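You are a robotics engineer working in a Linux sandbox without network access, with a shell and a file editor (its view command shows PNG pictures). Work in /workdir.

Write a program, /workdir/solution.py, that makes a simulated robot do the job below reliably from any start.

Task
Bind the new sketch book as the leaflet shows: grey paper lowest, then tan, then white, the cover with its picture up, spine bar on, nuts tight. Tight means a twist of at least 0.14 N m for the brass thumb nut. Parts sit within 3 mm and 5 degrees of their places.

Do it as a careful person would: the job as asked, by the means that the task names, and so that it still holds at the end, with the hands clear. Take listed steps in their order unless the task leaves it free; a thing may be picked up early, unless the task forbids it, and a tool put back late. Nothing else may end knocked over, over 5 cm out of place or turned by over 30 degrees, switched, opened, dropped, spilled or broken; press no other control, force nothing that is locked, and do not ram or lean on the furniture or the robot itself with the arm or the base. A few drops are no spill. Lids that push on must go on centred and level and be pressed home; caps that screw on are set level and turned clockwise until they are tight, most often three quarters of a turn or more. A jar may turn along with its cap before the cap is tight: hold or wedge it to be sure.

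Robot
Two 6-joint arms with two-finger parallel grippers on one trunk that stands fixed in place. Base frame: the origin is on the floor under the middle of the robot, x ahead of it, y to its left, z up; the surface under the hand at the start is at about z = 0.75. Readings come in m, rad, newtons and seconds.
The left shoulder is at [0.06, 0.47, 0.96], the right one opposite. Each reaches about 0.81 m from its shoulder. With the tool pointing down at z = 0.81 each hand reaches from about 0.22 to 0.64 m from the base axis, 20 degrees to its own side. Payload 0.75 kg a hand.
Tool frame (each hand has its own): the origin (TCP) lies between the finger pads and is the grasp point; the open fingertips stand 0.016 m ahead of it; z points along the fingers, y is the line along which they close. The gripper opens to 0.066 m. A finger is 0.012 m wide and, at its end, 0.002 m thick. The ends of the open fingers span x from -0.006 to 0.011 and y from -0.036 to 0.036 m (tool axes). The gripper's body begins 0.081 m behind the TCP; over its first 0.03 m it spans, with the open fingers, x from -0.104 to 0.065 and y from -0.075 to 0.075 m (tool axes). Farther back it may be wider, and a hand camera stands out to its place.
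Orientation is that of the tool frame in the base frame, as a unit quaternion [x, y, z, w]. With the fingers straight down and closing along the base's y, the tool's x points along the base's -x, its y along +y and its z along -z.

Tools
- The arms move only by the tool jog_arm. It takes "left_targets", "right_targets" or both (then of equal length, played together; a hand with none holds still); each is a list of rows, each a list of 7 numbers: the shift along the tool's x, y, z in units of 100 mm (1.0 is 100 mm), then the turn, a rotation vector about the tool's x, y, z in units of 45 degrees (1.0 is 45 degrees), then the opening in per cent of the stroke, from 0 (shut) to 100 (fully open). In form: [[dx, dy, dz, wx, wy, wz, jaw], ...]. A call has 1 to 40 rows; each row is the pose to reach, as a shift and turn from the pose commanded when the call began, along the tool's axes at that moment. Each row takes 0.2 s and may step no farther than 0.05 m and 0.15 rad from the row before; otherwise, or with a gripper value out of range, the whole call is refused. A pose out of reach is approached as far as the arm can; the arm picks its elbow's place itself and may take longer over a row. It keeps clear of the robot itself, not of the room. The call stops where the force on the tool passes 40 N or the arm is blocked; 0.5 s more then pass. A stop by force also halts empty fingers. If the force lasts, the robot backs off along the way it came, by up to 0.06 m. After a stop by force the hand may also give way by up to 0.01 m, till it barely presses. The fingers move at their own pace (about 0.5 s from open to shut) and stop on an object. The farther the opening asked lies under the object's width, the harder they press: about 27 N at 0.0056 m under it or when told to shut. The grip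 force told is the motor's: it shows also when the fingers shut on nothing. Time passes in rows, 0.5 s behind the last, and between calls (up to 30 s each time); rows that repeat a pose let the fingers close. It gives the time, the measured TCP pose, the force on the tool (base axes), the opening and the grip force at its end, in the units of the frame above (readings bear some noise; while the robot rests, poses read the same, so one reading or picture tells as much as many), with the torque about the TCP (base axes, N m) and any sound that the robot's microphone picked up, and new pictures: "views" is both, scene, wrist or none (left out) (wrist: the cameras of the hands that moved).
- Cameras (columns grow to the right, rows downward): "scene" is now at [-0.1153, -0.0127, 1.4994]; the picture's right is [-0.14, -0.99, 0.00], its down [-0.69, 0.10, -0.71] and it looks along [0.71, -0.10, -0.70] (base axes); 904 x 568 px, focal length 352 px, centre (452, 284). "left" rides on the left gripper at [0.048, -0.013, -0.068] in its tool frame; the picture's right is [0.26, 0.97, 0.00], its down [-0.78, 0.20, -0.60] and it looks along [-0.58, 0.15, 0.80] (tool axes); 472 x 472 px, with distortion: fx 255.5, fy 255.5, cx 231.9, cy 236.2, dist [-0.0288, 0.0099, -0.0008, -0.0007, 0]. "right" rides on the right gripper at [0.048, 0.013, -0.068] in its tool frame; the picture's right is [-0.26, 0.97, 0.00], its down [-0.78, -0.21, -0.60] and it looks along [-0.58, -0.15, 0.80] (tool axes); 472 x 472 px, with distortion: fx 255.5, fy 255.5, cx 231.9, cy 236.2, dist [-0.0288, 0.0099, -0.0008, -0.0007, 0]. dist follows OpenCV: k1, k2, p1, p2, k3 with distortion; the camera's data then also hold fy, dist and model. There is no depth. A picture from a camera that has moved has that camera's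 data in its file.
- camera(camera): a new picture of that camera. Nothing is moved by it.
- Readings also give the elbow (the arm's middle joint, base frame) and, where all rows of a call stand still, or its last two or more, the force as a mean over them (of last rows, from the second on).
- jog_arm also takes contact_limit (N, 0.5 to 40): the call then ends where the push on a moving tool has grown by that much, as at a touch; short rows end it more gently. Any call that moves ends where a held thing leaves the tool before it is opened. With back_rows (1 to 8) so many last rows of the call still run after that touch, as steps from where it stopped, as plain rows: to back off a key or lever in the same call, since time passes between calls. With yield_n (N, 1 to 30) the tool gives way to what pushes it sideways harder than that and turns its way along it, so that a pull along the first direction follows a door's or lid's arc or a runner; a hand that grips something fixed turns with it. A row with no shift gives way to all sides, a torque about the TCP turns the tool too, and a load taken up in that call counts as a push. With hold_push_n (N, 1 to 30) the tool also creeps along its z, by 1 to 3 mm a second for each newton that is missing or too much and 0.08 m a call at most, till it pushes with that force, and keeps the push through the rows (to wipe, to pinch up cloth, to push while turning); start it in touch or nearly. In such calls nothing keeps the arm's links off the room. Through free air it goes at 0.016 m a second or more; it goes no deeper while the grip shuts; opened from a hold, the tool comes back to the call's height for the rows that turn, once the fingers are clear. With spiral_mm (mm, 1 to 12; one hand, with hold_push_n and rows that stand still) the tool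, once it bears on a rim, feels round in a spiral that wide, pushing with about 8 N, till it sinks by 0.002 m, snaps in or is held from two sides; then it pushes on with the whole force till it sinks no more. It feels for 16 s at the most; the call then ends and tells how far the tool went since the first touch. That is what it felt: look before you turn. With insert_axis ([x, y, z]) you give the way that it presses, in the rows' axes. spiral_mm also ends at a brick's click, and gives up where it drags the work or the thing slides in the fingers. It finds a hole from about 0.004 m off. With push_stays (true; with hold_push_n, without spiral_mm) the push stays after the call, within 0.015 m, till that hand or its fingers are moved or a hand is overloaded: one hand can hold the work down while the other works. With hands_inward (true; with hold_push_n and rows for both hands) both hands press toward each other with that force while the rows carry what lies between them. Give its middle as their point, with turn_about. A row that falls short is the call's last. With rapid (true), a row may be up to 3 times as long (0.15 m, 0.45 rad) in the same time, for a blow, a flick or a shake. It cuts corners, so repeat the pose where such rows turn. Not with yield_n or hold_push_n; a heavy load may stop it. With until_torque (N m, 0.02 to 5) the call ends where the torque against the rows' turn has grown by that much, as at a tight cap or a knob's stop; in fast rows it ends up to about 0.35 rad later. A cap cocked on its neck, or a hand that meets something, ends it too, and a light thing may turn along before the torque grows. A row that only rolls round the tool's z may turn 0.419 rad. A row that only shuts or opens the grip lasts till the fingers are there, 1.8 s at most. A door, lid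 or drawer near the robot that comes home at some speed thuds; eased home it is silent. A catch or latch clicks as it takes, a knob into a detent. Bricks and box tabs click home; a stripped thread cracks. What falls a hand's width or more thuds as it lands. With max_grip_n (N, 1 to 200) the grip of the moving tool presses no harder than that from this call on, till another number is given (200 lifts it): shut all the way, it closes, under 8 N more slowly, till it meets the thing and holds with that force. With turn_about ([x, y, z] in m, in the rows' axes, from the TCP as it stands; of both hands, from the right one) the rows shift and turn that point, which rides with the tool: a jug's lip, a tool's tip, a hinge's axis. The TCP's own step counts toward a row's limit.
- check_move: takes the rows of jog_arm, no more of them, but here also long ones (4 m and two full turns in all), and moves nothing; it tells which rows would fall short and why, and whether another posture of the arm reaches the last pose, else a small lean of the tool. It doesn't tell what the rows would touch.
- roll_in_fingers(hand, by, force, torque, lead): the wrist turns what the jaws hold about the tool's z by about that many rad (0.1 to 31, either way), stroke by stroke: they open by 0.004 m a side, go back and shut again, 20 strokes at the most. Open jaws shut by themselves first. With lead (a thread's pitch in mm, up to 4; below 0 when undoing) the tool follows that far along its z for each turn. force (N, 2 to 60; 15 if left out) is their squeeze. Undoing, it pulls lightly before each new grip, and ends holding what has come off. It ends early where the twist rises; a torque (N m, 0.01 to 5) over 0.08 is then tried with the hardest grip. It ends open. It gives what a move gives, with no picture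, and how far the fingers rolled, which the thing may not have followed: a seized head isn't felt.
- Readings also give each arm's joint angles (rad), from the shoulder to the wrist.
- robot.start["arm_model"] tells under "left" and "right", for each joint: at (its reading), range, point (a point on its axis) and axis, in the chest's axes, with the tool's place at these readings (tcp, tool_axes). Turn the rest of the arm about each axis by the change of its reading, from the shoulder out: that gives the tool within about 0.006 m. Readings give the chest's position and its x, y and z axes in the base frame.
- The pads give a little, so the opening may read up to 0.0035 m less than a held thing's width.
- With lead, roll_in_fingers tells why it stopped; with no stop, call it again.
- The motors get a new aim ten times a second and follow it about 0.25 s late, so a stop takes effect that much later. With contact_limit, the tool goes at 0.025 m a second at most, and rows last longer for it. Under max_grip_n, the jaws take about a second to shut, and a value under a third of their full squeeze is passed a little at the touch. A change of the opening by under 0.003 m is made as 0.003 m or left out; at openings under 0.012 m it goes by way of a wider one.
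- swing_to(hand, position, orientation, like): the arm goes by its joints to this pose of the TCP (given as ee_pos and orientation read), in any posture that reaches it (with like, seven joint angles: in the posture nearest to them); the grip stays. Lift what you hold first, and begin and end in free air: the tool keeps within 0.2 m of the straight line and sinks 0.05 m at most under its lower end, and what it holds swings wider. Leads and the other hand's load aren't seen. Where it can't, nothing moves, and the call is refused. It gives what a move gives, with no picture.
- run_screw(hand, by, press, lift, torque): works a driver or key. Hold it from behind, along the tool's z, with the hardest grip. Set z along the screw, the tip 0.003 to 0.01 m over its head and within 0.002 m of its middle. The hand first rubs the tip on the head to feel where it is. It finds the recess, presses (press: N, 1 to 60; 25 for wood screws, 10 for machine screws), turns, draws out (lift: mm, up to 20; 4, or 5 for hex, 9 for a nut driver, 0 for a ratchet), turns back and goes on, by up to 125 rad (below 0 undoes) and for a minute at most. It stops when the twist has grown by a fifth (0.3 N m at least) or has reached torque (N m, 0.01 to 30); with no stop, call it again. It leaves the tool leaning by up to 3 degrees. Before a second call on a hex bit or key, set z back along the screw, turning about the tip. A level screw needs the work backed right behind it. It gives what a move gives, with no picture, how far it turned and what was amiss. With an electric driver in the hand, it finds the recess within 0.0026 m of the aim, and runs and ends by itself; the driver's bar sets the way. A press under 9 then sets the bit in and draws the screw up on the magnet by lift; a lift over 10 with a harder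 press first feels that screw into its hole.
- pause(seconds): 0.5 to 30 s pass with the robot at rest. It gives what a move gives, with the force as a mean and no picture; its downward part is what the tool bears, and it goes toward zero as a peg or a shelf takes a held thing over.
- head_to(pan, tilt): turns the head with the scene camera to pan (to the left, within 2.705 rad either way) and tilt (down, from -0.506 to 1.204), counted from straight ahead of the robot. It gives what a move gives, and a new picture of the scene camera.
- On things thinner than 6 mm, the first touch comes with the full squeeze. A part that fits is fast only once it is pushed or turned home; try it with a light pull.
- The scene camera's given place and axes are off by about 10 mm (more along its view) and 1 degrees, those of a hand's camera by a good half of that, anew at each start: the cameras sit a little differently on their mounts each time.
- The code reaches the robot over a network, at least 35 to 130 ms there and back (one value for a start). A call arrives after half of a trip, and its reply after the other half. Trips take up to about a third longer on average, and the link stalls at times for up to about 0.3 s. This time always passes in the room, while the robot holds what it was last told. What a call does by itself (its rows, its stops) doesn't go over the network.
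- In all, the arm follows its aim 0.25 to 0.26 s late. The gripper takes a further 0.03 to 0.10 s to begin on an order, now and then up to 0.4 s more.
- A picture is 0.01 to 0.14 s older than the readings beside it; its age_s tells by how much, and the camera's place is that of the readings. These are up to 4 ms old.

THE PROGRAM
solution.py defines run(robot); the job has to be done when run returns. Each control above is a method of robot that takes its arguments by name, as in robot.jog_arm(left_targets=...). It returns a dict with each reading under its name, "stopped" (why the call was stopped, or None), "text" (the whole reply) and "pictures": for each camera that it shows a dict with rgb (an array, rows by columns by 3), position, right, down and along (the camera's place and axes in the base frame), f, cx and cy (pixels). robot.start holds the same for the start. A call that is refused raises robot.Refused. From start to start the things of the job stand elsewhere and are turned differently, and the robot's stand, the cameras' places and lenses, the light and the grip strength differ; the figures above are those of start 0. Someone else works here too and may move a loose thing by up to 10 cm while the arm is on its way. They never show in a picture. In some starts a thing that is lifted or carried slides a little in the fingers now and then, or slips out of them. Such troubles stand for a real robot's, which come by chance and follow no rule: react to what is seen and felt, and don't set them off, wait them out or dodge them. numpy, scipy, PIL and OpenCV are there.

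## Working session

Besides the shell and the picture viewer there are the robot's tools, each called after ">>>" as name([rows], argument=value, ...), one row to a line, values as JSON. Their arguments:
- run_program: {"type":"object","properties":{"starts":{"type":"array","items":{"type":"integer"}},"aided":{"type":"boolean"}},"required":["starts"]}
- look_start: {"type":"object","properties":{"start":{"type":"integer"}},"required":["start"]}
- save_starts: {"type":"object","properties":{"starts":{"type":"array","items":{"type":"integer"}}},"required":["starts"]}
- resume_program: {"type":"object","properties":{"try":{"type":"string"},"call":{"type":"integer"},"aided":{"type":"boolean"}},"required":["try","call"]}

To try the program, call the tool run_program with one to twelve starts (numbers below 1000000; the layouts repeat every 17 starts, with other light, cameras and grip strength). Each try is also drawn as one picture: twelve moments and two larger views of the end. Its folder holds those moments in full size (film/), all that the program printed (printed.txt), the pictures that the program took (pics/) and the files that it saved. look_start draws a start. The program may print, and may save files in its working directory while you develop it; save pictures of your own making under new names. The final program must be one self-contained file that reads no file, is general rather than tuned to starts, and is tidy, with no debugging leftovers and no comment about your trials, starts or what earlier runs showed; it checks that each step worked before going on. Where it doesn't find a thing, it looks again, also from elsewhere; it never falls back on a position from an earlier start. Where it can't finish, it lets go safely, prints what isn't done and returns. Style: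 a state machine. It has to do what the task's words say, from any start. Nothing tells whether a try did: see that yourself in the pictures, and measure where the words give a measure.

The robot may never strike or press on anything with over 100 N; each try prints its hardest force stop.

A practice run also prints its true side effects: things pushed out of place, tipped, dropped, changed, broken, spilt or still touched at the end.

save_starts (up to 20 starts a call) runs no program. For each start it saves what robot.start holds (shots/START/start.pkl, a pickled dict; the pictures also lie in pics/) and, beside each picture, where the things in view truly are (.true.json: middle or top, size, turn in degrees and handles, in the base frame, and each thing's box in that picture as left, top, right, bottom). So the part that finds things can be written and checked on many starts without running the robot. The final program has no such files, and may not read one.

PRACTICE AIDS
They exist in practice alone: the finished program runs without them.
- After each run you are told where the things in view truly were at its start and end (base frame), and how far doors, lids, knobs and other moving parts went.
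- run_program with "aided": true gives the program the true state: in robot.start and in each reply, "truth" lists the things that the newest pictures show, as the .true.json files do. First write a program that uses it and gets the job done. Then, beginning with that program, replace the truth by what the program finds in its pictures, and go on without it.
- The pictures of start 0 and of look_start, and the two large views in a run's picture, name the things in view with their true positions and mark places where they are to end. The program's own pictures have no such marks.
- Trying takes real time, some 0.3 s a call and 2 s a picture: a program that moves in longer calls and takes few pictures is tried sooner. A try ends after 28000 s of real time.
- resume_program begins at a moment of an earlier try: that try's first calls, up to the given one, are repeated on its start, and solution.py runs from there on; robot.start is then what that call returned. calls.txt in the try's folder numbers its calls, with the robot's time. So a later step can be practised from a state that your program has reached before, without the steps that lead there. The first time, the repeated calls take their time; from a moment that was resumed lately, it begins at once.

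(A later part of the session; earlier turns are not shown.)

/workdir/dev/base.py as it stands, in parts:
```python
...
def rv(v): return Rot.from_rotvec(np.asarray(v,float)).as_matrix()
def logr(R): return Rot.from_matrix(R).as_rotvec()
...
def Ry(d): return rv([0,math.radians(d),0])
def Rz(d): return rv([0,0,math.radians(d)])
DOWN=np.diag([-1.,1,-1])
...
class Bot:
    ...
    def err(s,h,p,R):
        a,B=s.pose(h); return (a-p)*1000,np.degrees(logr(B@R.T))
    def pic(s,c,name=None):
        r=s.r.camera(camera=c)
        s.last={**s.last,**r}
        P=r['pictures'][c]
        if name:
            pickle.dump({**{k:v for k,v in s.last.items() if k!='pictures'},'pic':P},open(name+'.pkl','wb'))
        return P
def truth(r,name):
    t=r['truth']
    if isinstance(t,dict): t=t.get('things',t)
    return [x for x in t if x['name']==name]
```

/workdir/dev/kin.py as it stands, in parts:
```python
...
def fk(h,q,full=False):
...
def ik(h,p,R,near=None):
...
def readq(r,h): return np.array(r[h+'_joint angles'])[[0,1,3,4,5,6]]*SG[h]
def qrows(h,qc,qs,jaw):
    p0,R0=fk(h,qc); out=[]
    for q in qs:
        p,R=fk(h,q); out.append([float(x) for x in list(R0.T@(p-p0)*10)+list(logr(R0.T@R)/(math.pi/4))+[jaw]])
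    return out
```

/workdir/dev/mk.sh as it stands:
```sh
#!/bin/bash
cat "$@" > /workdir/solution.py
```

```bash
cd /workdir && cat > /tmp/a.py <<'E'
import sys; sys.path.insert(0,'dev')
exec(open('dev/base.py').read()+open('dev/kin.py').read())
for run in ('004_start0',):
    L=pickle.load(open(f'runs/{run}/log.pkl','rb'))
    for h in('left','right'):
        l=[x for x in L if x['h']==h]
        print(run,h)
        for x in l:
            p,R,J=fk(h,x['q'],True)
            tau=J.T@np.r_[x['F'],x['M']]
            print('%-6s %6.1f'%(x['tag'],x['t']),'%4.0f'%((x['qc'][0]-l[0]['qc'][0])*1000),' '.join('%5.0f'%v for v in (x['qc']-x['q'])*1000),' | ',' '.join('%5.2f'%v for v in tau),'|',np.round((p-x['p'])*1000,1))
E
python3 /tmp/a.py
```

```text
004_start0 left
swing     4.3    0     1    -4    -0     2    -2    -2  |  -0.46 -1.85 -1.74 -0.21 -0.34 -0.01 | [ 0.1 -0.1  0.5]
stair     5.0    5     1   -11    -2     5     4     1  |  -0.07 -1.01 -1.70 -0.12 -0.74 -0.07 | [-0.1  0.4 -0.5]
stair     5.9   10    -1   -16    -2     7     9     1  |   0.18 -0.91 -1.93 -0.01 -1.12 -0.04 | [-0.1  0.4 -0.7]
stair     6.7   15     4   -21     3     3     2     1  |  -0.29 -0.87 -1.94 -0.20 -1.22 -0.04 | [-0.3 -0.1 -0. ]
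stair     7.4   20     2   -26    -4     6     7     2  |  -0.01 -0.49 -2.24 -0.07 -1.48 -0.05 | [ 0.   0.  -0.5]
stair     8.2   25     0   -31     1     6     2    -5  |  -0.22  0.17 -1.03 -0.16 -1.00 -0.04 | [-0.   0.1 -0.2]
stair     9.0   30     3   -34     6     2     5    -2  |  -0.46 -0.41 -2.30 -0.21 -1.71  0.01 | [ 0.4 -0.2  0.7]
stair     9.7   35     0   -39    -1     7    10     0  |  -0.20 -0.21 -2.79 -0.11 -2.15 -0.02 | [-0.1 -0.4  0.3]
stair    10.5   40     3   -44     4     3    -1     3  |  -0.33  0.22 -1.96 -0.13 -1.73  0.02 | [ 0.  -0.6  0.3]
stair    11.2   45    -1   -44     2     5     2     1  |  -0.25 -0.39 -3.05 -0.08 -2.23  0.03 | [ 0.   0.7 -0.5]
stair    12.0   50     1   -42     1     5     6     1  |   0.01 -0.10 -2.91 -0.01 -2.28 -0.03 | [-0.6 -0.2 -0.2]
stair    12.8   55    -1   -37    -4     6    11     1  |  -0.26 -0.33 -2.62 -0.19 -1.94 -0.07 | [0.1 0.3 0.1]
stair    13.6   60     2   -42     1     2     2    -1  |  -0.09  0.36 -1.31 -0.08 -1.27 -0.03 | [0.3 0.4 0.3]
stair    14.3   55    -1   -37    -4    -3    -3    -3  |  -0.07  0.26 -1.21 -0.03 -0.91  0.01 | [ 0.  -0.   0.1]
stair    15.1   50    -3   -32    -9    -2    -1    -8  |  -0.05  1.02  0.13  0.08 -0.23  0.08 | [ 0.2 -0.3 -0.4]
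stair    15.8   45    -4   -27   -14     0    -3    -4  |  -0.04  1.21  1.39  0.00  0.58  0.00 | [-0.3 -0.3 -0.7]
stair    16.6   40    -2   -20    -9    -5    -8    -2  |   0.14  1.06  1.90  0.09  0.95  0.05 | [-0.4 -0.2  0.2]
stair    17.4   35    -4   -15   -14    -2    -6    -6  |   0.08  1.11  2.30  0.04  1.34 -0.01 | [-0.8 -0.1 -0.1]
stair    18.1   30    -2   -10    -8    -5    -9    -2  |   0.20  0.56  2.44  0.13  1.70  0.06 | [ 0.1 -0.3  0.6]
stair    19.0   25    -2    -7   -13    -5    -5    -2  |  -0.21  0.18  2.51 -0.04  1.97  0.03 | [-0.1  0.2 -0.4]
stair    19.8   20    -5    -5   -13    -3    -2    -7  |  -0.11  0.56  2.17  0.01  1.51  0.03 | [-0.1  0.2  0.1]
stair    20.6   15    -3    -7   -13    -1    -5    -8  |  -0.30  1.19  3.10 -0.06  1.90  0.03 | [-0.3  0.1 -0.4]
stair    21.3   10    -4    -4   -12    -2    -3    -3  |  -0.06  1.06  2.63  0.06  1.66  0.02 | [ 0.3 -0.2  0.5]
stair    22.1    5    -4    -8    -9    -0    -8    -4  |   0.03  0.45  2.58  0.09  1.80  0.01 | [-0.1  0.  -0.2]
stair    22.8    0     0    -6   -12    -3    -2    -4  |   0.50  0.53  1.97  0.28  1.37  0.08 | [-0.6 -0.5 -0.4]
stair    23.6   -5     0    -6   -13    -3    -6     2  |  -0.03  0.79  3.09  0.08  2.15  0.04 | [-0.3  0.1  0.1]
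stair    24.4  -10    -2    -7   -13    -7    -2    -2  |  -0.08  0.86  2.55  0.03  1.69  0.04 | [ 0.6  0.4 -0.2]
stair    25.2  -15    -3    -9    -8    -1    -7    -5  |   0.33  0.88  2.90  0.24  1.89  0.02 | [-0.2  0.  -0.6]
stair    26.2  -20    -3    -7    -9    -1    -1     1  |  -0.02  0.75  2.20  0.05  1.41 -0.01 | [0.5 0.1 0.6]
stair    27.0  -25    -1    -9    -7    -4    -6    -3  |   0.40  0.52  2.65  0.25  1.74  0.01 | [ 0.1 -0.3  0. ]
stair    27.7  -30    -2    -8    -9    -4   -11    -8  |   0.01  0.98  3.30  0.13  2.19  0.04 | [-0.3 -0.7 -0.4]
stair    28.5  -35     0    -4   -10    -5    -4     0  |  -0.18 -0.39  1.24  0.01  1.26  0.03 | [-0.4 -0.6  0.5]
stair    29.2  -40    -2    -5   -13    -5    -6    -5  |  -0.53  1.12  3.12 -0.06  2.03  0.05 | [-0.1 -0.1  0. ]
stair    30.0  -45    -2    -5   -13     2    -6    -2  |  -0.08  1.19  3.09  0.14  2.01  0.03 | [0.  0.1 0.1]
stair    30.8  -50    -3    -3   -15    -1    -2    -5  |   0.40  0.83  2.33  0.24  1.57 -0.03 | [ 0.1 -0.   0.6]
stair    31.5  -55    -1    -5   -13    -6    -7    -3  |  -0.26  0.80  3.18 -0.01  2.13 -0.00 | [0.2 0.1 0.3]
stair    32.3  -60    -3    -6   -13     1    -7    -3  |   0.40  0.57  2.38  0.31  1.73  0.04 | [-0.6 -0.1 -0.2]
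stair    33.0  -55     2   -11    -8     6    -2     2  |  -0.00  0.09  1.06 -0.03  0.80 -0.02 | [-0.7  0.  -0.2]
stair    33.8  -50     2   -16    -3     4     3     7  |  -0.26 -0.69 -0.49 -0.18 -0.17 -0.05 | [-0.   0.5 -0.5]
stair    34.6  -45     3   -21    -1     4     8     2  |   0.11 -0.95 -2.12 -0.08 -1.28 -0.06 | [-0.2  0.  -0.1]
stair    35.4  -40     3   -26     4     7     1     5  |  -0.05  0.28  0.02 -0.15 -0.24 -0.09 | [-0.  -0.1  0.1]
stair    36.2  -35     5   -31     7     5     1     1  |  -0.34 -0.38 -2.03 -0.25 -1.52 -0.02 | [-0.3  0.  -0.4]
stair    36.9  -30     3   -36     9     5    -1     3  |   0.04 -0.02 -1.64 -0.06 -1.37 -0.00 | [-0.5 -0.5 -0. ]
stair    37.8  -25    -1   -41     2     8     2     1  |  -0.02 -0.31 -2.54 -0.13 -1.84 -0.05 | [-0.   0.2  0. ]
stair    38.6  -20     1   -46     1     3     7    -3  |   0.14 -0.86 -3.17 -0.05 -2.18 -0.02 | [-0.7  0.1 -0.8]
stair    39.3  -15     2   -45     3     4    -2     2  |   0.11  0.49 -1.00 -0.05 -1.11  0.01 | [-0.2 -0.   0.4]
stair    40.1  -10     2   -47     4     9     2     0  |   0.38 -0.27 -2.94  0.02 -2.17 -0.06 | [-0.6 -0.4 -0.6]
stair    40.9   -5     0   -47     4     5     3     0  |  -0.28  0.08 -2.43 -0.19 -2.04 -0.05 | [-0.2  0.3 -0.3]
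stair    41.6    0     1   -45     4     2     5     0  |  -0.42 -0.53 -3.11 -0.22 -2.28 -0.01 | [ 0.4  0.5 -0.3]
stair    42.5    5     3   -41    -3     2    10     5  |  -0.23 -0.09 -2.59 -0.12 -2.06  0.03 | [-0.1 -0.1 -0.4]
stair    43.3   10     3   -44    -0     5     1     6  |   0.04  0.04 -2.36 -0.07 -1.92 -0.04 | [-0.6 -0.2 -0.5]
stair    44.0   15     2   -46     3     5     2     1  |  -0.44 -0.23 -2.82 -0.22 -2.18  0.00 | [-0.3  0.1 -0.8]
stair    44.8   20     2   -44     1     4     5     4  |   0.01 -0.14 -2.72 -0.06 -2.13 -0.03 | [ 0.   0.4 -0.7]
stair    45.6   25     0   -42     3     4     7    -3  |  -0.56 -0.83 -3.31 -0.27 -2.27 -0.07 | [ 0.5  0.5 -0.1]
stair    46.3   30     0   -45     6     7    -0    -2  |   0.04  0.89 -1.52 -0.07 -1.69 -0.02 | [0.6 0.1 0.4]
stair    47.1   35     1   -43     4     5     3     3  |  -0.36  0.14 -2.72 -0.22 -2.28 -0.04 | [0.1 0.6 0.2]
stair    47.9   40    -1   -41    -0     7     8     1  |  -0.01 -0.79 -3.41 -0.07 -2.35 -0.05 | [ 0.1 -0.  -0.1]
stair    48.6   45    -2   -44     3     8     2    -8  |  -0.20 -0.10 -2.31 -0.15 -1.84 -0.04 | [-0.2  0.3  0. ]
stair    49.4   50    -1   -44     3     6     7    -3  |  -0.21 -0.75 -3.45 -0.12 -2.35 -0.06 | [ 0.  -0.  -0.1]
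stair    50.4   55     1   -39    -2     8    11     1  |  -0.22 -0.36 -3.06 -0.13 -2.23 -0.03 | [-0.1 -0.6  0. ]
stair    51.1   60     2   -42     1     4     3     4  |  -0.62 -0.46 -2.83 -0.25 -2.05 -0.02 | [-0.1  0.2  0. ]
stair    52.0   55    -3   -37    -4     1    -3    -1  |   0.56  0.79 -0.45  0.30 -0.79 -0.00 | [-0.   0.  -0.2]
stair    52.8   50    -4   -32    -9     1    -1    -4  |   0.01  0.50 -1.05  0.10 -0.89  0.08 | [-0.1 -0.2 -0.2]
stair    53.5   45    -2   -27   -12    -4    -6    -4  |  -0.04  1.56  2.15 -0.01  0.90  0.03 | [ 0.3 -0.1 -0.1]
stair    54.3   40    -2   -22   -14    -4    -4    -6  |  -0.21  1.03  2.06 -0.04  1.23  0.05 | [ 0.  -0.2 -0.3]
stair    55.1   35    -6   -17   -17     0    -6    -6  |   0.26  0.76  2.20  0.15  1.41  0.02 | [-0.   0.1 -0.6]
stair    55.9   30    -4   -12   -13     0    -2    -5  |   0.42  0.33  1.94  0.20  1.42  0.00 | [ 0.2 -0.1 -0.1]
stair    56.6   25    -3    -7   -11    -3    -5    -9  |   0.44  0.52  2.92  0.25  1.93  0.06 | [-0.  -0.1 -0.2]
stair    57.4   20    -5    -5   -13     1    -9    -5  |   0.27  1.11  3.22  0.14  2.06  0.05 | [0.2 0.1 0.3]
stair    58.1   15    -3    -5   -13    -2    -7    -5  |  -0.10  0.64  2.86  0.01  1.97 -0.00 | [-0.5  0.3 -0.1]
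stair    58.9   10    -3    -6   -12    -4    -1    -8  |   0.25  0.57  1.75  0.14  1.17  0.02 | [ 0.2 -0.1 -0.2]
stair    59.7    5    -4    -4   -14    -2    -6    -4  |  -0.21  1.02  3.35  0.01  2.15  0.05 | [-0.6 -0.1 -0.2]
stair    60.4    0    -4    -6   -10    -2   -11    -4  |   0.28  0.91  3.22  0.18  2.07  0.02 | [0.1 0.  0. ]
pause    64.0    0    -4    -8    -7    -2    -9    -4  |   0.04  0.42  2.37  0.06  1.63  0.01 | [ 0.3  0.4 -0.6]
big1     64.8   60     2   -42     1     4     9     2  |  -0.15 -0.17 -2.80 -0.10 -2.18 -0.06 | [ 0.2 -0.  -0.6]
pause    65.9   60     2   -40     1     2     3     2  |  -0.37  0.44 -1.94 -0.19 -1.78 -0.02 | [0.2 0.3 0.3]
pause    69.4   60     2   -38    -1     2     2     2  |  -0.03  0.31 -1.44 -0.06 -1.31 -0.02 | [-0.   0.1  0.3]
big1     70.2    0    -6    -3   -15    -5    -8    -6  |  -0.22  0.92  3.04  0.02  2.01  0.02 | [-0.1  0.2 -0.4]
pause    71.3    0    -4    -4   -10    -3    -6    -4  |   0.19  0.63  2.72  0.21  1.93  0.08 | [-0.1 -0.6  0.6]
pause    74.8    0    -4    -6    -8    -3    -6    -4  |   0.23  0.71  2.34  0.13  1.56  0.01 | [-0.3 -0.  -0.1]
big2     75.9   60     2   -44    10     4    -2     2  |  -0.24 -0.04 -2.78 -0.10 -2.21 -0.04 | [-0.1  0.2 -0.1]
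pause    77.0   60     0   -42     8     4    -4     2  |  -0.19  0.07 -2.44 -0.10 -2.01 -0.00 | [ 0.2  0.4 -0.2]
pause    80.5   60     0   -40     6     4    -5     2  |  -0.25  0.23 -1.92 -0.15 -1.65 -0.02 | [-0.1  0.1  0.2]
big2     81.5    0    -4    -1   -17    -7    -9    -4  |   0.11  0.93  3.29  0.10  2.23 -0.01 | [0.3 0.2 0. ]
pause    82.5    0    -2    -3   -15     0    -6    -2  |   0.14  1.16  3.29  0.08  2.07  0.01 | [ 0.2 -0.3  0.2]
pause    86.1    0    -2    -4   -12     0    -6    -2  |  -0.63  0.46  2.10 -0.20  1.46 -0.01 | [-0.  -0.3  0.2]
big4     87.5   60     0   -42     3     6     3    -1  |  -0.53 -0.24 -2.77 -0.25 -2.10 -0.04 | [-0.1  0.1  0. ]
pause    88.5   60     0   -40     1     6     3    -1  |   0.20  0.22 -2.03  0.10 -1.78  0.01 | [ 0.1 -0.4 -0.1]
pause    92.1   60    -1   -38    -1     6     2    -1  |  -0.15  0.40 -1.54 -0.03 -1.46  0.00 | [ 0.  -0.  -0.1]
big4     93.5    0    -2     1   -24    -3    -1    -2  |   0.00  0.61  2.71  0.09  1.90  0.03 | [-0.2 -0.4 -0.1]
pause    94.5    0    -2    -1   -22    -2    -1    -2  |   0.32  0.97  2.90  0.21  1.90  0.04 | [-0.1 -0.  -0.3]
pause    98.0    0    -2    -1   -19    -2    -1    -2  |   0.18  0.55  2.00  0.14  1.37  0.01 | [0.  0.1 0.1]
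big10   100.7   60     2   -42     1     6     5     0  |  -0.40  0.13 -2.03 -0.21 -1.74 -0.00 | [-0.   0.5  0.1]
pause   101.8   60     2   -42     1     6     2     0  |  -0.34  0.69 -1.37 -0.21 -1.53 -0.04 | [-0.1  0.1 -0.3]
pause   105.3   60     2   -40     1     6    -0     0  |  -0.36  0.39 -1.25 -0.18 -1.24 -0.00 | [-0.5 -0.2  0.1]
big10   107.9    0    -4    -6   -14    -2    -6    -4  |  -0.07  0.96  2.73  0.05  1.77  0.05 | [ 0.2  0.3 -0.3]
pause   108.9    0    -4    -6   -12    -2    -6    -4  |   0.33  0.92  2.99  0.26  1.97  0.08 | [0.4 0.3 0.1]
pause   112.5    0    -4    -8   -10     0    -4    -2  |   0.12  0.46  1.90  0.10  1.34  0.02 | [ 0.1  0.2 -0.6]
004_start0 right
swing     4.3    0     1     4     1     0    -3     4  |  -0.07 -0.69 -0.80  0.04  0.05  0.01 | [-0.4 -0.5 -0.3]
stair     5.0    5    -1    -3     0     5     4    -5  |  -0.39 -0.56 -0.64 -0.25 -0.29 -0.02 | [-0.6  0.  -0.5]
stair     5.9   10     0    -8     4     3     2    -1  |  -0.20 -0.43 -0.74 -0.14 -0.42 -0.00 | [0.4 0.1 0.2]
stair     6.7   15     4   -13     0    -1     4     4  |   0.02 -0.36 -1.27 -0.06 -0.80 -0.05 | [-0.3 -0.1 -0.2]
stair     7.4   20     3   -18    -2     4     9     5  |  -0.09 -0.23 -1.88 -0.14 -1.27 -0.05 | [ 0.4 -0.1  0.2]
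stair     8.2   25     5   -23     1     1     1     5  |  -0.37 -0.59 -2.39 -0.35 -1.43 -0.07 | [-0.4 -0.1 -0.1]
stair     9.0   30    -1   -28     1     6     5    -1  |   0.02 -0.20 -2.16  0.03 -1.47 -0.00 | [-0.2  0.2 -0.3]
stair     9.7   35     3   -29     2     2     4     3  |  -0.29 -0.17 -2.43 -0.23 -1.65 -0.04 | [-0.1 -0.3 -0.2]
stair    10.5   40     1   -29     2     7     6     2  |  -0.08 -0.40 -2.61 -0.07 -1.66 -0.03 | [-0.1 -0.   0.1]
stair    11.2   45     4   -30     2     1     6     2  |  -0.12  0.18 -1.92 -0.06 -1.56  0.02 | [ 0.1 -0.2  0.1]
stair    12.0   50     2   -28     0     6     5     0  |  -0.22  0.16 -1.48 -0.16 -1.23 -0.03 | [ 0.1 -0.1  0.2]
stair    12.8   55     2   -33     3     3     4     2  |   0.01 -0.11 -2.20  0.01 -1.58 -0.03 | [-0.1  0.1 -0.1]
stair    13.6   60     3   -28     3     1    -0     3  |  -0.24  0.17 -1.66 -0.16 -1.38 -0.01 | [ 0.2 -0.2  0. ]
stair    14.3   55     0   -23    -4    -4    -5     2  |   0.25  0.28 -0.22  0.19 -0.25  0.02 | [-0.3  0.3 -0.6]
stair    15.1   50    -5   -18    -7     1    -7    -5  |   0.50  0.56  0.70  0.35  0.30  0.03 | [ 0.2  0.2 -0.1]
stair    15.8   45    -5   -11    -8     1    -6    -8  |   0.06  0.48  1.12  0.09  0.61  0.03 | [ 0.7 -0.2  0.4]
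stair    16.6   40    -1    -6    -8    -2   -10    -5  |  -0.07  0.39  1.65 -0.01  1.02  0.05 | [-0.1  0.2  0.1]
stair    17.4   35    -3    -3    -8    -3   -13    -1  |   0.33  0.40  2.13  0.20  1.36  0.03 | [-0.   0.3  0. ]
stair    18.1   30    -4    -1    -8    -3    -8    -6  |   0.28  0.29  2.09  0.19  1.40  0.02 | [-0.1  0.2  0.2]
stair    19.0   25    -4    -3    -6    -1   -11     0  |   0.14  0.51  2.31  0.13  1.37  0.02 | [-0.2 -0.1  0.1]
stair    19.8   20    -5    -2    -9    -1    -2    -4  |   0.13 -0.19  1.04  0.13  0.93  0.01 | [-0.3 -0.3 -0.3]
stair    20.6   15    -5    -2   -11    -2    -7    -3  |   0.45  0.48  1.99  0.33  1.21  0.03 | [-0.4  0.1  0. ]
stair    21.3   10    -1    -6    -7    -4   -10    -3  |   0.10  0.49  2.26  0.08  1.37  0.02 | [-0.2 -0.3 -0.3]
stair    22.1    5    -3    -1   -12    -5    -5     1  |   0.35  0.32  1.90  0.25  1.23  0.04 | [-0.8  0.  -0.3]
stair    22.8    0    -1    -3   -12    -5    -4    -1  |   0.14  0.50  2.38  0.12  1.47  0.02 | [-0.1 -0.1 -0.1]
stair    23.6   -5    -1    -3    -8    -5    -8     5  |  -0.02  0.28  1.89  0.06  1.20  0.02 | [0.2 0.2 0.3]
stair    24.4  -10    -4    -2   -11    -1    -9     0  |   0.23  0.58  2.36  0.20  1.39  0.06 | [-0.2  0.2 -0.2]
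stair    25.2  -15    -5     2   -14    -1    -2    -4  |   0.33  0.42  1.61  0.31  0.98  0.06 | [-0.1 -0.3  0.1]
stair    26.2  -20    -5    -0   -11    -3    -5    -7  |   0.41  0.70  2.23  0.33  1.15  0.02 | [-0.1  0.1 -0.1]
stair    27.0  -25    -3     1   -12    -4    -8     0  |   0.27  0.52  2.37  0.26  1.45  0.06 | [ 0.1 -0.2 -0.2]
stair    27.7  -30    -5    -3    -8    -4   -12    -5  |   0.21  0.42  2.35  0.25  1.44  0.06 | [-0.  0. -0.]
stair    28.5  -35    -3     1   -12    -4    -4    -3  |  -0.11  0.09  1.74  0.05  1.23  0.04 | [-0.1 -0.1  0.1]
stair    29.2  -40    -3     2   -15    -2    -6    -3  |   0.07  0.47  1.95  0.18  1.17  0.07 | [-0.2 -0.1 -0.1]
stair    30.0  -45    -4     2   -11    -3   -11    -6  |   0.08  0.30  2.23  0.21  1.38  0.08 | [0.2 0.2 0.2]
stair    30.8  -50     0     2   -14    -5    -4     5  |   0.25  0.28  2.07  0.23  1.34  0.01 | [-0.   0.2 -0.1]
stair    31.5  -55    -2     2   -11    -4    -9     0  |  -0.12  0.55  2.40  0.09  1.33  0.05 | [-0.3 -0.   0.1]
stair    32.3  -60    -2    -2    -9    -6   -10     4  |   0.52  0.42  2.11  0.41  1.31  0.03 | [-0.2  0.  -0.1]
stair    33.0  -55     0    -7    -2     3    -5     2  |  -0.18 -0.17 -0.30 -0.09  0.00 -0.03 | [ 0.1 -0.3 -0.1]
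stair    33.8  -50     1   -12     1     6    -0     3  |  -0.20 -0.34 -1.30 -0.19 -0.83 -0.05 | [ 0.  -0.2 -0.1]
stair    34.6  -45     5   -17     3     2     3     3  |   0.12 -0.39 -1.30 -0.05 -0.79 -0.03 | [-0.1 -0.6  0. ]
stair    35.4  -40     1   -22     1     5     3     1  |   0.12  0.15 -1.56 -0.08 -1.24 -0.07 | [ 0.1  0.1 -0.3]
stair    36.2  -35     2   -27     2     2     1     2  |   0.30 -0.12 -2.21  0.03 -1.52 -0.05 | [-0.5  0.1 -0.5]
stair    36.9  -30     0   -30     6     5     1     2  |  -0.13 -0.30 -2.25 -0.20 -1.48 -0.05 | [ 0.6 -0.1  0.7]
stair    37.8  -25    -2   -27     0    10     6    -2  |  -0.07  0.02 -2.22 -0.12 -1.60 -0.05 | [-0.2 -0.3 -0.1]
stair    38.6  -20     0   -32     5     3     2    -2  |  -0.22  0.12 -2.07 -0.20 -1.53 -0.02 | [ 0.   0.1 -0. ]
stair    39.3  -15    -2   -26     0     8     5    -4  |  -0.15 -0.08 -2.05 -0.14 -1.44 -0.02 | [ 0.  -0.2  0.4]
stair    40.1  -10     3   -31     3     2     1     5  |  -0.48  0.08 -1.87 -0.30 -1.38 -0.01 | [-0.2 -0.1 -0. ]
stair    40.9   -5     1   -28    -1     5     6     5  |   0.33 -0.06 -2.07  0.05 -1.50 -0.06 | [-0.4  0.  -0. ]
stair    41.6    0     1   -31     2     9     4     3  |   0.08 -0.18 -2.20 -0.03 -1.51 -0.04 | [-0.4  0.1  0. ]
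stair    42.5    5     4   -27    -3     3     4     2  |  -0.00  0.47 -0.93 -0.04 -1.06 -0.01 | [-0.4 -0.4 -0.4]
stair    43.3   10     0   -29    -2     8     7    -1  |  -0.24  0.05 -2.21 -0.19 -1.48 -0.05 | [ 0.1 -0.2 -0.1]
stair    44.0   15     4   -30    -2     1     5     5  |   0.11  0.43 -1.21  0.09 -1.21  0.01 | [-0.2  0.1 -0.5]
stair    44.8   20     0   -30     0     4     9    -4  |   0.12 -0.00 -2.11 -0.02 -1.49 -0.07 | [0.4 0.3 0.1]
stair    45.6   25     3   -30    -2     1     8     1  |   0.13 -0.06 -2.21  0.08 -1.59 -0.00 | [-0.1  0.2  0.1]
stair    46.3   30    -1   -28    -1     6     3    -1  |  -0.30 -0.34 -2.39 -0.17 -1.55  0.01 | [-0.2  0.3 -0.3]
stair    47.1   35     1   -27    -1     2     3     1  |  -0.33 -0.21 -2.44 -0.23 -1.68 -0.01 | [-0.1  0.1  0.2]
stair    47.9   40     1   -25    -1     7     1     1  |  -0.08 -0.02 -1.47 -0.12 -1.15 -0.06 | [ 0.2 -0.   0.2]
stair    48.6   45     4   -25    -5     1     6     4  |  -0.22  0.10 -1.98 -0.12 -1.31  0.01 | [ 0.2  0.3 -0. ]
stair    49.4   50    -2   -27     0     6    -0     0  |  -0.22  0.05 -1.93 -0.20 -1.49 -0.03 | [-0.1  0.2  0.1]
stair    50.4   55     2   -23    -2     3    -0     2  |  -0.36  0.18 -1.14 -0.24 -1.00 -0.01 | [-0.4 -0.3 -0.2]
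stair    51.1   60    -2   -26     1     8     3    -2  |  -0.14 -0.29 -2.49 -0.05 -1.49 -0.03 | [-0.3 -0.1  0.2]
stair    52.0   55    -7   -21    -4     3    -2    -7  |   0.09  0.54 -0.17  0.04 -0.47  0.01 | [-0.2 -0.2  0.1]
stair    52.8   50    -3   -16    -9    -2    -3    -2  |   0.05  0.62  0.74  0.04  0.29  0.05 | [-0.  -0.7  0.1]
stair    53.5   45    -5   -11   -14    -4    -5    -5  |  -0.03  0.71  1.38 -0.03  0.63 -0.04 | [-0.4  0.5  0. ]
stair    54.3   40    -3    -6   -13    -4    -3     1  |   0.20  0.32  1.02  0.19  0.66  0.06 | [-0.1  0.1  0.1]
stair    55.1   35    -4    -1   -11    -3    -4    -3  |   0.17  0.59  2.22  0.10  1.27  0.03 | [ 0.1 -0.4  0.3]
stair    55.9   30    -2    -1   -11    -5    -8    -2  |   0.06  0.18  1.85  0.06  1.27  0.03 | [-0.1  0.3  0.1]
stair    56.6   25    -4    -5    -6     1   -11    -7  |   0.29  0.43  2.28  0.20  1.42  0.01 | [-0.2 -0.3  0.2]
stair    57.4   20    -7    -2    -9     1    -5    -4  |   0.29  0.01  1.29  0.27  0.99  0.05 | [-0.1 -0.   0.2]
stair    58.1   15    -5    -4    -9    -4    -7    -2  |   0.32  0.59  2.19  0.27  1.28  0.07 | [ 0.2 -0.2  0.1]
stair    58.9   10     0    -1   -12    -6    -1     0  |   0.36  0.19  1.45  0.30  1.04  0.08 | [ 0.1 -0.   0.1]
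stair    59.7    5    -3    -1   -12    -5    -5     2  |   0.07  0.37  2.19  0.08  1.39  0.04 | [ 0.   0.2 -0.2]
stair    60.4    0    -3    -3   -10    -2    -6    -1  |   0.20  0.36  2.16  0.19  1.37  0.05 | [-0.   0.5  0.2]
pause    64.0    0    -1    -5    -8    -0    -6    -1  |   0.04 -0.08  1.39  0.10  1.08  0.06 | [-0.3  0.1 -0.2]
big1     64.8   60     0   -28     0     4     7     0  |  -0.06 -0.03 -2.08 -0.07 -1.52 -0.03 | [ 0.  -0.  -0.2]
pause    65.9   60     0   -26    -2     2     7    -2  |  -0.44  0.06 -1.80 -0.28 -1.39 -0.04 | [-0.2 -0.1 -0.1]
pause    69.4   60    -2   -26    -4     2     5    -2  |  -0.01  0.04 -1.72 -0.08 -1.29 -0.05 | [-0.6  0.4 -0.4]
big1     70.2    0   -10    -3   -19    -7     3    -6  |   0.22  0.44  2.15  0.19  1.31  0.03 | [-0.1  0.3 -0.4]
pause    71.3    0    -8    -6   -15    -5     4    -6  |   0.30  0.53  2.28  0.24  1.37  0.03 | [0.1 0.3 0.2]
pause    74.8    0    -6    -6   -13    -3     6    -6  |   0.18  0.19  1.39  0.16  0.92  0.05 | [-0.1 -0.3  0.2]
big2     75.9   60     1   -28     1     4     3     0  |  -0.21  0.15 -1.89 -0.10 -1.50 -0.01 | [-0.6  0.2 -0.3]
pause    77.0   60     0   -26     0     4     3    -2  |  -0.34  0.05 -1.62 -0.23 -1.28 -0.01 | [-0.3 -0.1  0.1]
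pause    80.5   60     0   -24    -2     4     3    -2  |  -0.10 -0.01 -1.84 -0.07 -1.33 -0.02 | [ 0.  -0.3  0.1]
big2     81.5    0    -6     1   -12     0   -11    -6  |   0.02  0.50  2.39  0.09  1.42  0.05 | [-0.2 -0.2 -0.2]
pause    82.5    0    -4    -1    -8     2   -10    -3  |   0.07 -0.23  1.46  0.07  1.25  0.01 | [ 0.1 -0.5  0. ]
pause    86.1    0    -3    -1    -6     2    -8    -1  |   0.15  0.33  1.54  0.08  0.99  0.03 | [ 0.1 -0.   0.3]
big4     87.5   60     3   -28     3     2     5     7  |  -0.40 -0.02 -2.02 -0.30 -1.49 -0.04 | [ 0.1  0.2 -0.1]
pause    88.5   60     3   -26     1     2     3     7  |  -0.14  0.05 -1.86 -0.06 -1.34 -0.04 | [ 0.1 -0.   0.5]
pause    92.1   60     3   -26    -2     2     3     7  |   0.08  0.00 -1.56  0.06 -1.09 -0.01 | [-0.5 -0.2 -0.3]
big4     93.5    0   -10    -1   -13     2    -4   -13  |   0.28  0.49  2.15  0.18  1.32  0.01 | [-0.1  0.1  0. ]
pause    94.5    0   -10    -3   -12     2    -3   -13  |   0.07  0.17  1.67  0.17  1.17  0.05 | [-0.1  0.4 -0.4]
pause    98.0    0    -8    -3   -10     2    -3   -11  |   0.12  0.07  1.18  0.17  0.87  0.04 | [-0.4  0.1 -0.2]
big10   100.7   60     0   -33     5     6     3    -4  |  -0.46  0.26 -1.61 -0.38 -1.33 -0.07 | [ 0.2 -0.3  0.1]
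pause   101.8   60    -2   -33     3     6     2    -6  |  -0.06 -0.25 -2.01  0.01 -1.36  0.00 | [-0.3  0.1 -0.4]
pause   105.3   60    -2   -31     1     4     2    -6  |  -0.19 -0.01 -1.52 -0.17 -1.14 -0.04 | [-0.2 -0.1 -0.3]
big10   107.9    0    -4    -3    -8    -2    -8    -3  |   0.06  0.49  2.28  0.12  1.36  0.03 | [ 0.3 -0.2  0.3]
pause   108.9    0    -4    -3    -8     0    -6    -3  |   0.08  0.31  1.53  0.11  0.97  0.01 | [ 0.3 -0.5  0.2]
pause   112.5    0    -4    -5    -6     0    -6    -3  |   0.31  0.29  1.74  0.26  1.13  0.04 | [-0.2 -0.1 -0.6]
```

```bash
cd /workdir && cat > dev/arm.py <<'E'

def grav(q):
    e=0.306*math.sin(q[1]+0.196); f=math.sin(q[1]+q[2])
    return e,f
def band(h,q):
    e,f=grav(q)
    p,R=fk(h,q); rad=np.array([math.cos(q[0]),math.sin(q[0]),0])
    t=R[:,2]@rad
    g3=0.3*f+0.06*t
    g2=1.55*e+g3
    mid=np.array([0,-0.037*g2-0.003,-0.017*g3,0,0,0]); half=np.array([0.002,0.024*abs(g2)+0.005,0.003+0.012*abs(g3),0.003,0.004,0.002])
    return mid,half
class Arm:
    def __init__(s,bot,h):
        s.b=bot; s.h=h; s.qc=s.q.copy(); s.jaw=100. if bot.last[h+'_grip_width']>0.06 else 0.
        if 'arm_model' not in bot.last or bot.last['time_s']>0: s.qc=s.q+band(h,s.q)[0]
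    @property
    def q(s): return readq(s.b.last,s.h)
    def pose(s): return fk(s.h,s.q)
    def play(s,qs,jaw=None,**kw):
        if jaw is not None: s.jaw=float(jaw)
        path=[]; prev=s.qc
        for q in qs:
            a,A=fk(s.h,prev); c,C=fk(s.h,q)
            n=int(math.ceil(max(np.linalg.norm(a-c)/0.04,np.linalg.norm(logr(A.T@C))/0.12,np.abs(q-prev).max()/0.2,1e-9)))
            path+=[prev+(q-prev)*k/n for k in range(1,n+1)]; prev=q
        for i in range(0,len(path),40):
            part=path[i:i+40]; q0=s.q; qc0=s.qc
            r=s.b.r.jog_arm(**{s.h+'_targets':qrows(s.h,s.qc,part,s.jaw)},**kw); s.b.last=r
            s.qc=part[-1]
            s.b.log.append(dict(h=s.h,q0=q0,qc0=qc0,q=s.q,qc=s.qc,F=r[s.h+'_wrist_force'],M=r[s.h+'_torque'],stop=r['stopped'],n=len(part),t=r['time_s']))
            if r['stopped']:
                print('STOP',s.h,r['stopped']); s.qc=s.q+band(s.h,s.q)[0]; break
        return r
    def goq(s,qs,tol=0.002,**kw):
        out=[]; prev=s.q; off=s.qc-s.q
        for q in qs:
            mid,half=band(s.h,q); d=q-prev
            off=np.where(np.abs(d)>tol,mid+np.sign(d)*half,off)
            out.append(q+off); prev=q
        return s.play(out,**kw)
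    def line(s,p,R,step=0.035,turn=0.11,**kw):
        p0,R0=s.pose(); w=logr(R0.T@R); p=np.asarray(p,float)
        n=max(1,int(math.ceil(max(np.linalg.norm(p-p0)/step,np.linalg.norm(w)/turn))))
        qs=[];q=s.q
        for k in range(1,n+1):
            q=ik(s.h,p0+(p-p0)*k/n,R0@rv(w*k/n),q)
            if q is None: raise RuntimeError('out of reach %s'%p)
            qs.append(q)
        return s.goq(qs,**kw)
    def joints(s,p,R,**kw):
        return s.goq([ik(s.h,np.asarray(p,float),R,s.q)],**kw)
    def sync(s,p,R):
        p=np.asarray(p,float)
        s.b.last=s.b.r.swing_to(hand=s.h,position=list(map(float,p)),orientation=list(map(float,Rot.from_matrix(R).as_quat())))
        s.qc=ik(s.h,p,R,s.q)
    def grip(s,jaw,n=3,**kw):
        return s.play([s.qc]*n,jaw=jaw,**kw)
CAMP={'left':np.array([0.0476,-0.0127,-0.0679]),'right':np.array([0.0476,0.0127,-0.0682])}
def lookpose(h,target,dist,elev,azim,roll=0):
    """tool pose whose camera looks at target along azim, elev degrees below the horizon"""
    sg=1 if h=='left' else -1
    along=np.array([-0.5764,0.153*sg,0.8027]); right=np.array([0.2562*sg,0.9666,0]); C=np.c_[right,np.cross(along,right),along]
    a=Rz(azim)@np.array([math.cos(math.radians(elev)),0,-math.sin(math.radians(elev))])
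    r=Rz(azim)@np.array([0,1.,0]); W=np.c_[r,np.cross(a,r),a]@Rz(roll)
    R=W@C.T; U,_,V=np.linalg.svd(R); R=U@V
    return np.asarray(target)-dist*a-R@CAMP[h],R
E
cat > dev/e3.py <<'E'

def run(robot):
    b=Bot(robot); L=Arm(b,'left'); R=Arm(b,'right')
    c=np.array(truth(robot.start,'back cover with posts')[0]['centre']); c[2]=0
    k=[0]
    def shot(A,p,M,jaw=None):
        p=np.asarray(p,float)
        try:
            A.line(p,M,jaw=jaw); e=b.err(A.h,p,M); A.line(p,M)
        except RuntimeError as x:
            print(x); return
        print(k[0],A.h,e,b.err(A.h,p,M))
        b.pic(A.h,'%s%02d'%(A.h[0],k[0])); k[0]+=1
    L.sync([0.36,0.25,1.0],DOWN)
    for jaw in (100,70,40,15,0): shot(L,[0.36,0.62,0.90],DOWN,jaw)
    shot(L,c+[-0.06,0.1,1.0],DOWN,100)
    for yaw in (0,-40,-80,-120,30):
        shot(L,c+[-0.02,0.09,0.93],Rz(yaw)@DOWN)
    for yaw in (-90,-60,-30,0):
        shot(L,c+[0.0,0.11,0.885],Rz(yaw)@DOWN)
    shot(L,c+[-0.06,0.083,0.875],DOWN)
    shot(L,c+[-0.04,0.14,0.87],Rz(-90)@Ry(-20)@DOWN)
    shot(L,c+[0.0,0.14,0.86],Rz(-90)@Ry(-30)@DOWN)
    shot(L,c+[0.0,0.14,0.90],Rz(-90)@Ry(20)@DOWN)
    shot(L,c+[-0.08,0.05,0.90],Rz(-45)@Ry(-25)@DOWN)
    shot(L,c+[-0.08,-0.04,0.93],Rz(-60)@Ry(-25)@DOWN)
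    shot(L,c+[-0.05,0.20,0.90],DOWN)
    shot(L,[0.36,0.45,1.0],DOWN)
    R.sync([0.33,-0.4,1.05],DOWN)
    for jaw in (100,70,40,15,0): shot(R,[0.36,-0.58,1.03],Rz(-50)@DOWN,jaw)
    shot(R,c+[-0.14,-0.27,1.03],DOWN,100)
    shot(R,c+[-0.12,-0.25,1.0],Ry(-40)@DOWN)
    shot(R,c+[-0.14,-0.12,1.0],Ry(-20)@DOWN)
    shot(R,c+[-0.14,-0.12,0.92],Rz(40)@Ry(-20)@DOWN)
    shot(R,c+[-0.12,-0.10,0.88],Rz(-30)@Ry(-20)@DOWN)
    shot(R,c+[-0.10,-0.08,0.90],Rz(60)@Ry(-20)@DOWN)
    shot(R,c+[-0.14,-0.12,1.03],Ry(-20)@DOWN)
    shot(R,c+[-0.1,-0.45,1.03],Rz(60)@Ry(-10)@DOWN)
    shot(R,c+[-0.05,-0.47,0.9],Rz(70)@Ry(-10)@DOWN)
    shot(R,c+[-0.1,-0.47,1.05],DOWN)
    b.last=robot.head_to(pan=0.0,tilt=0.9)
    b.pic('scene','s')
    pickle.dump(b.log,open('log.pkl','wb'))
E
dev/mk.sh dev/base.py dev/kin.py dev/arm.py dev/e3.py
```

```text
(no output)
```

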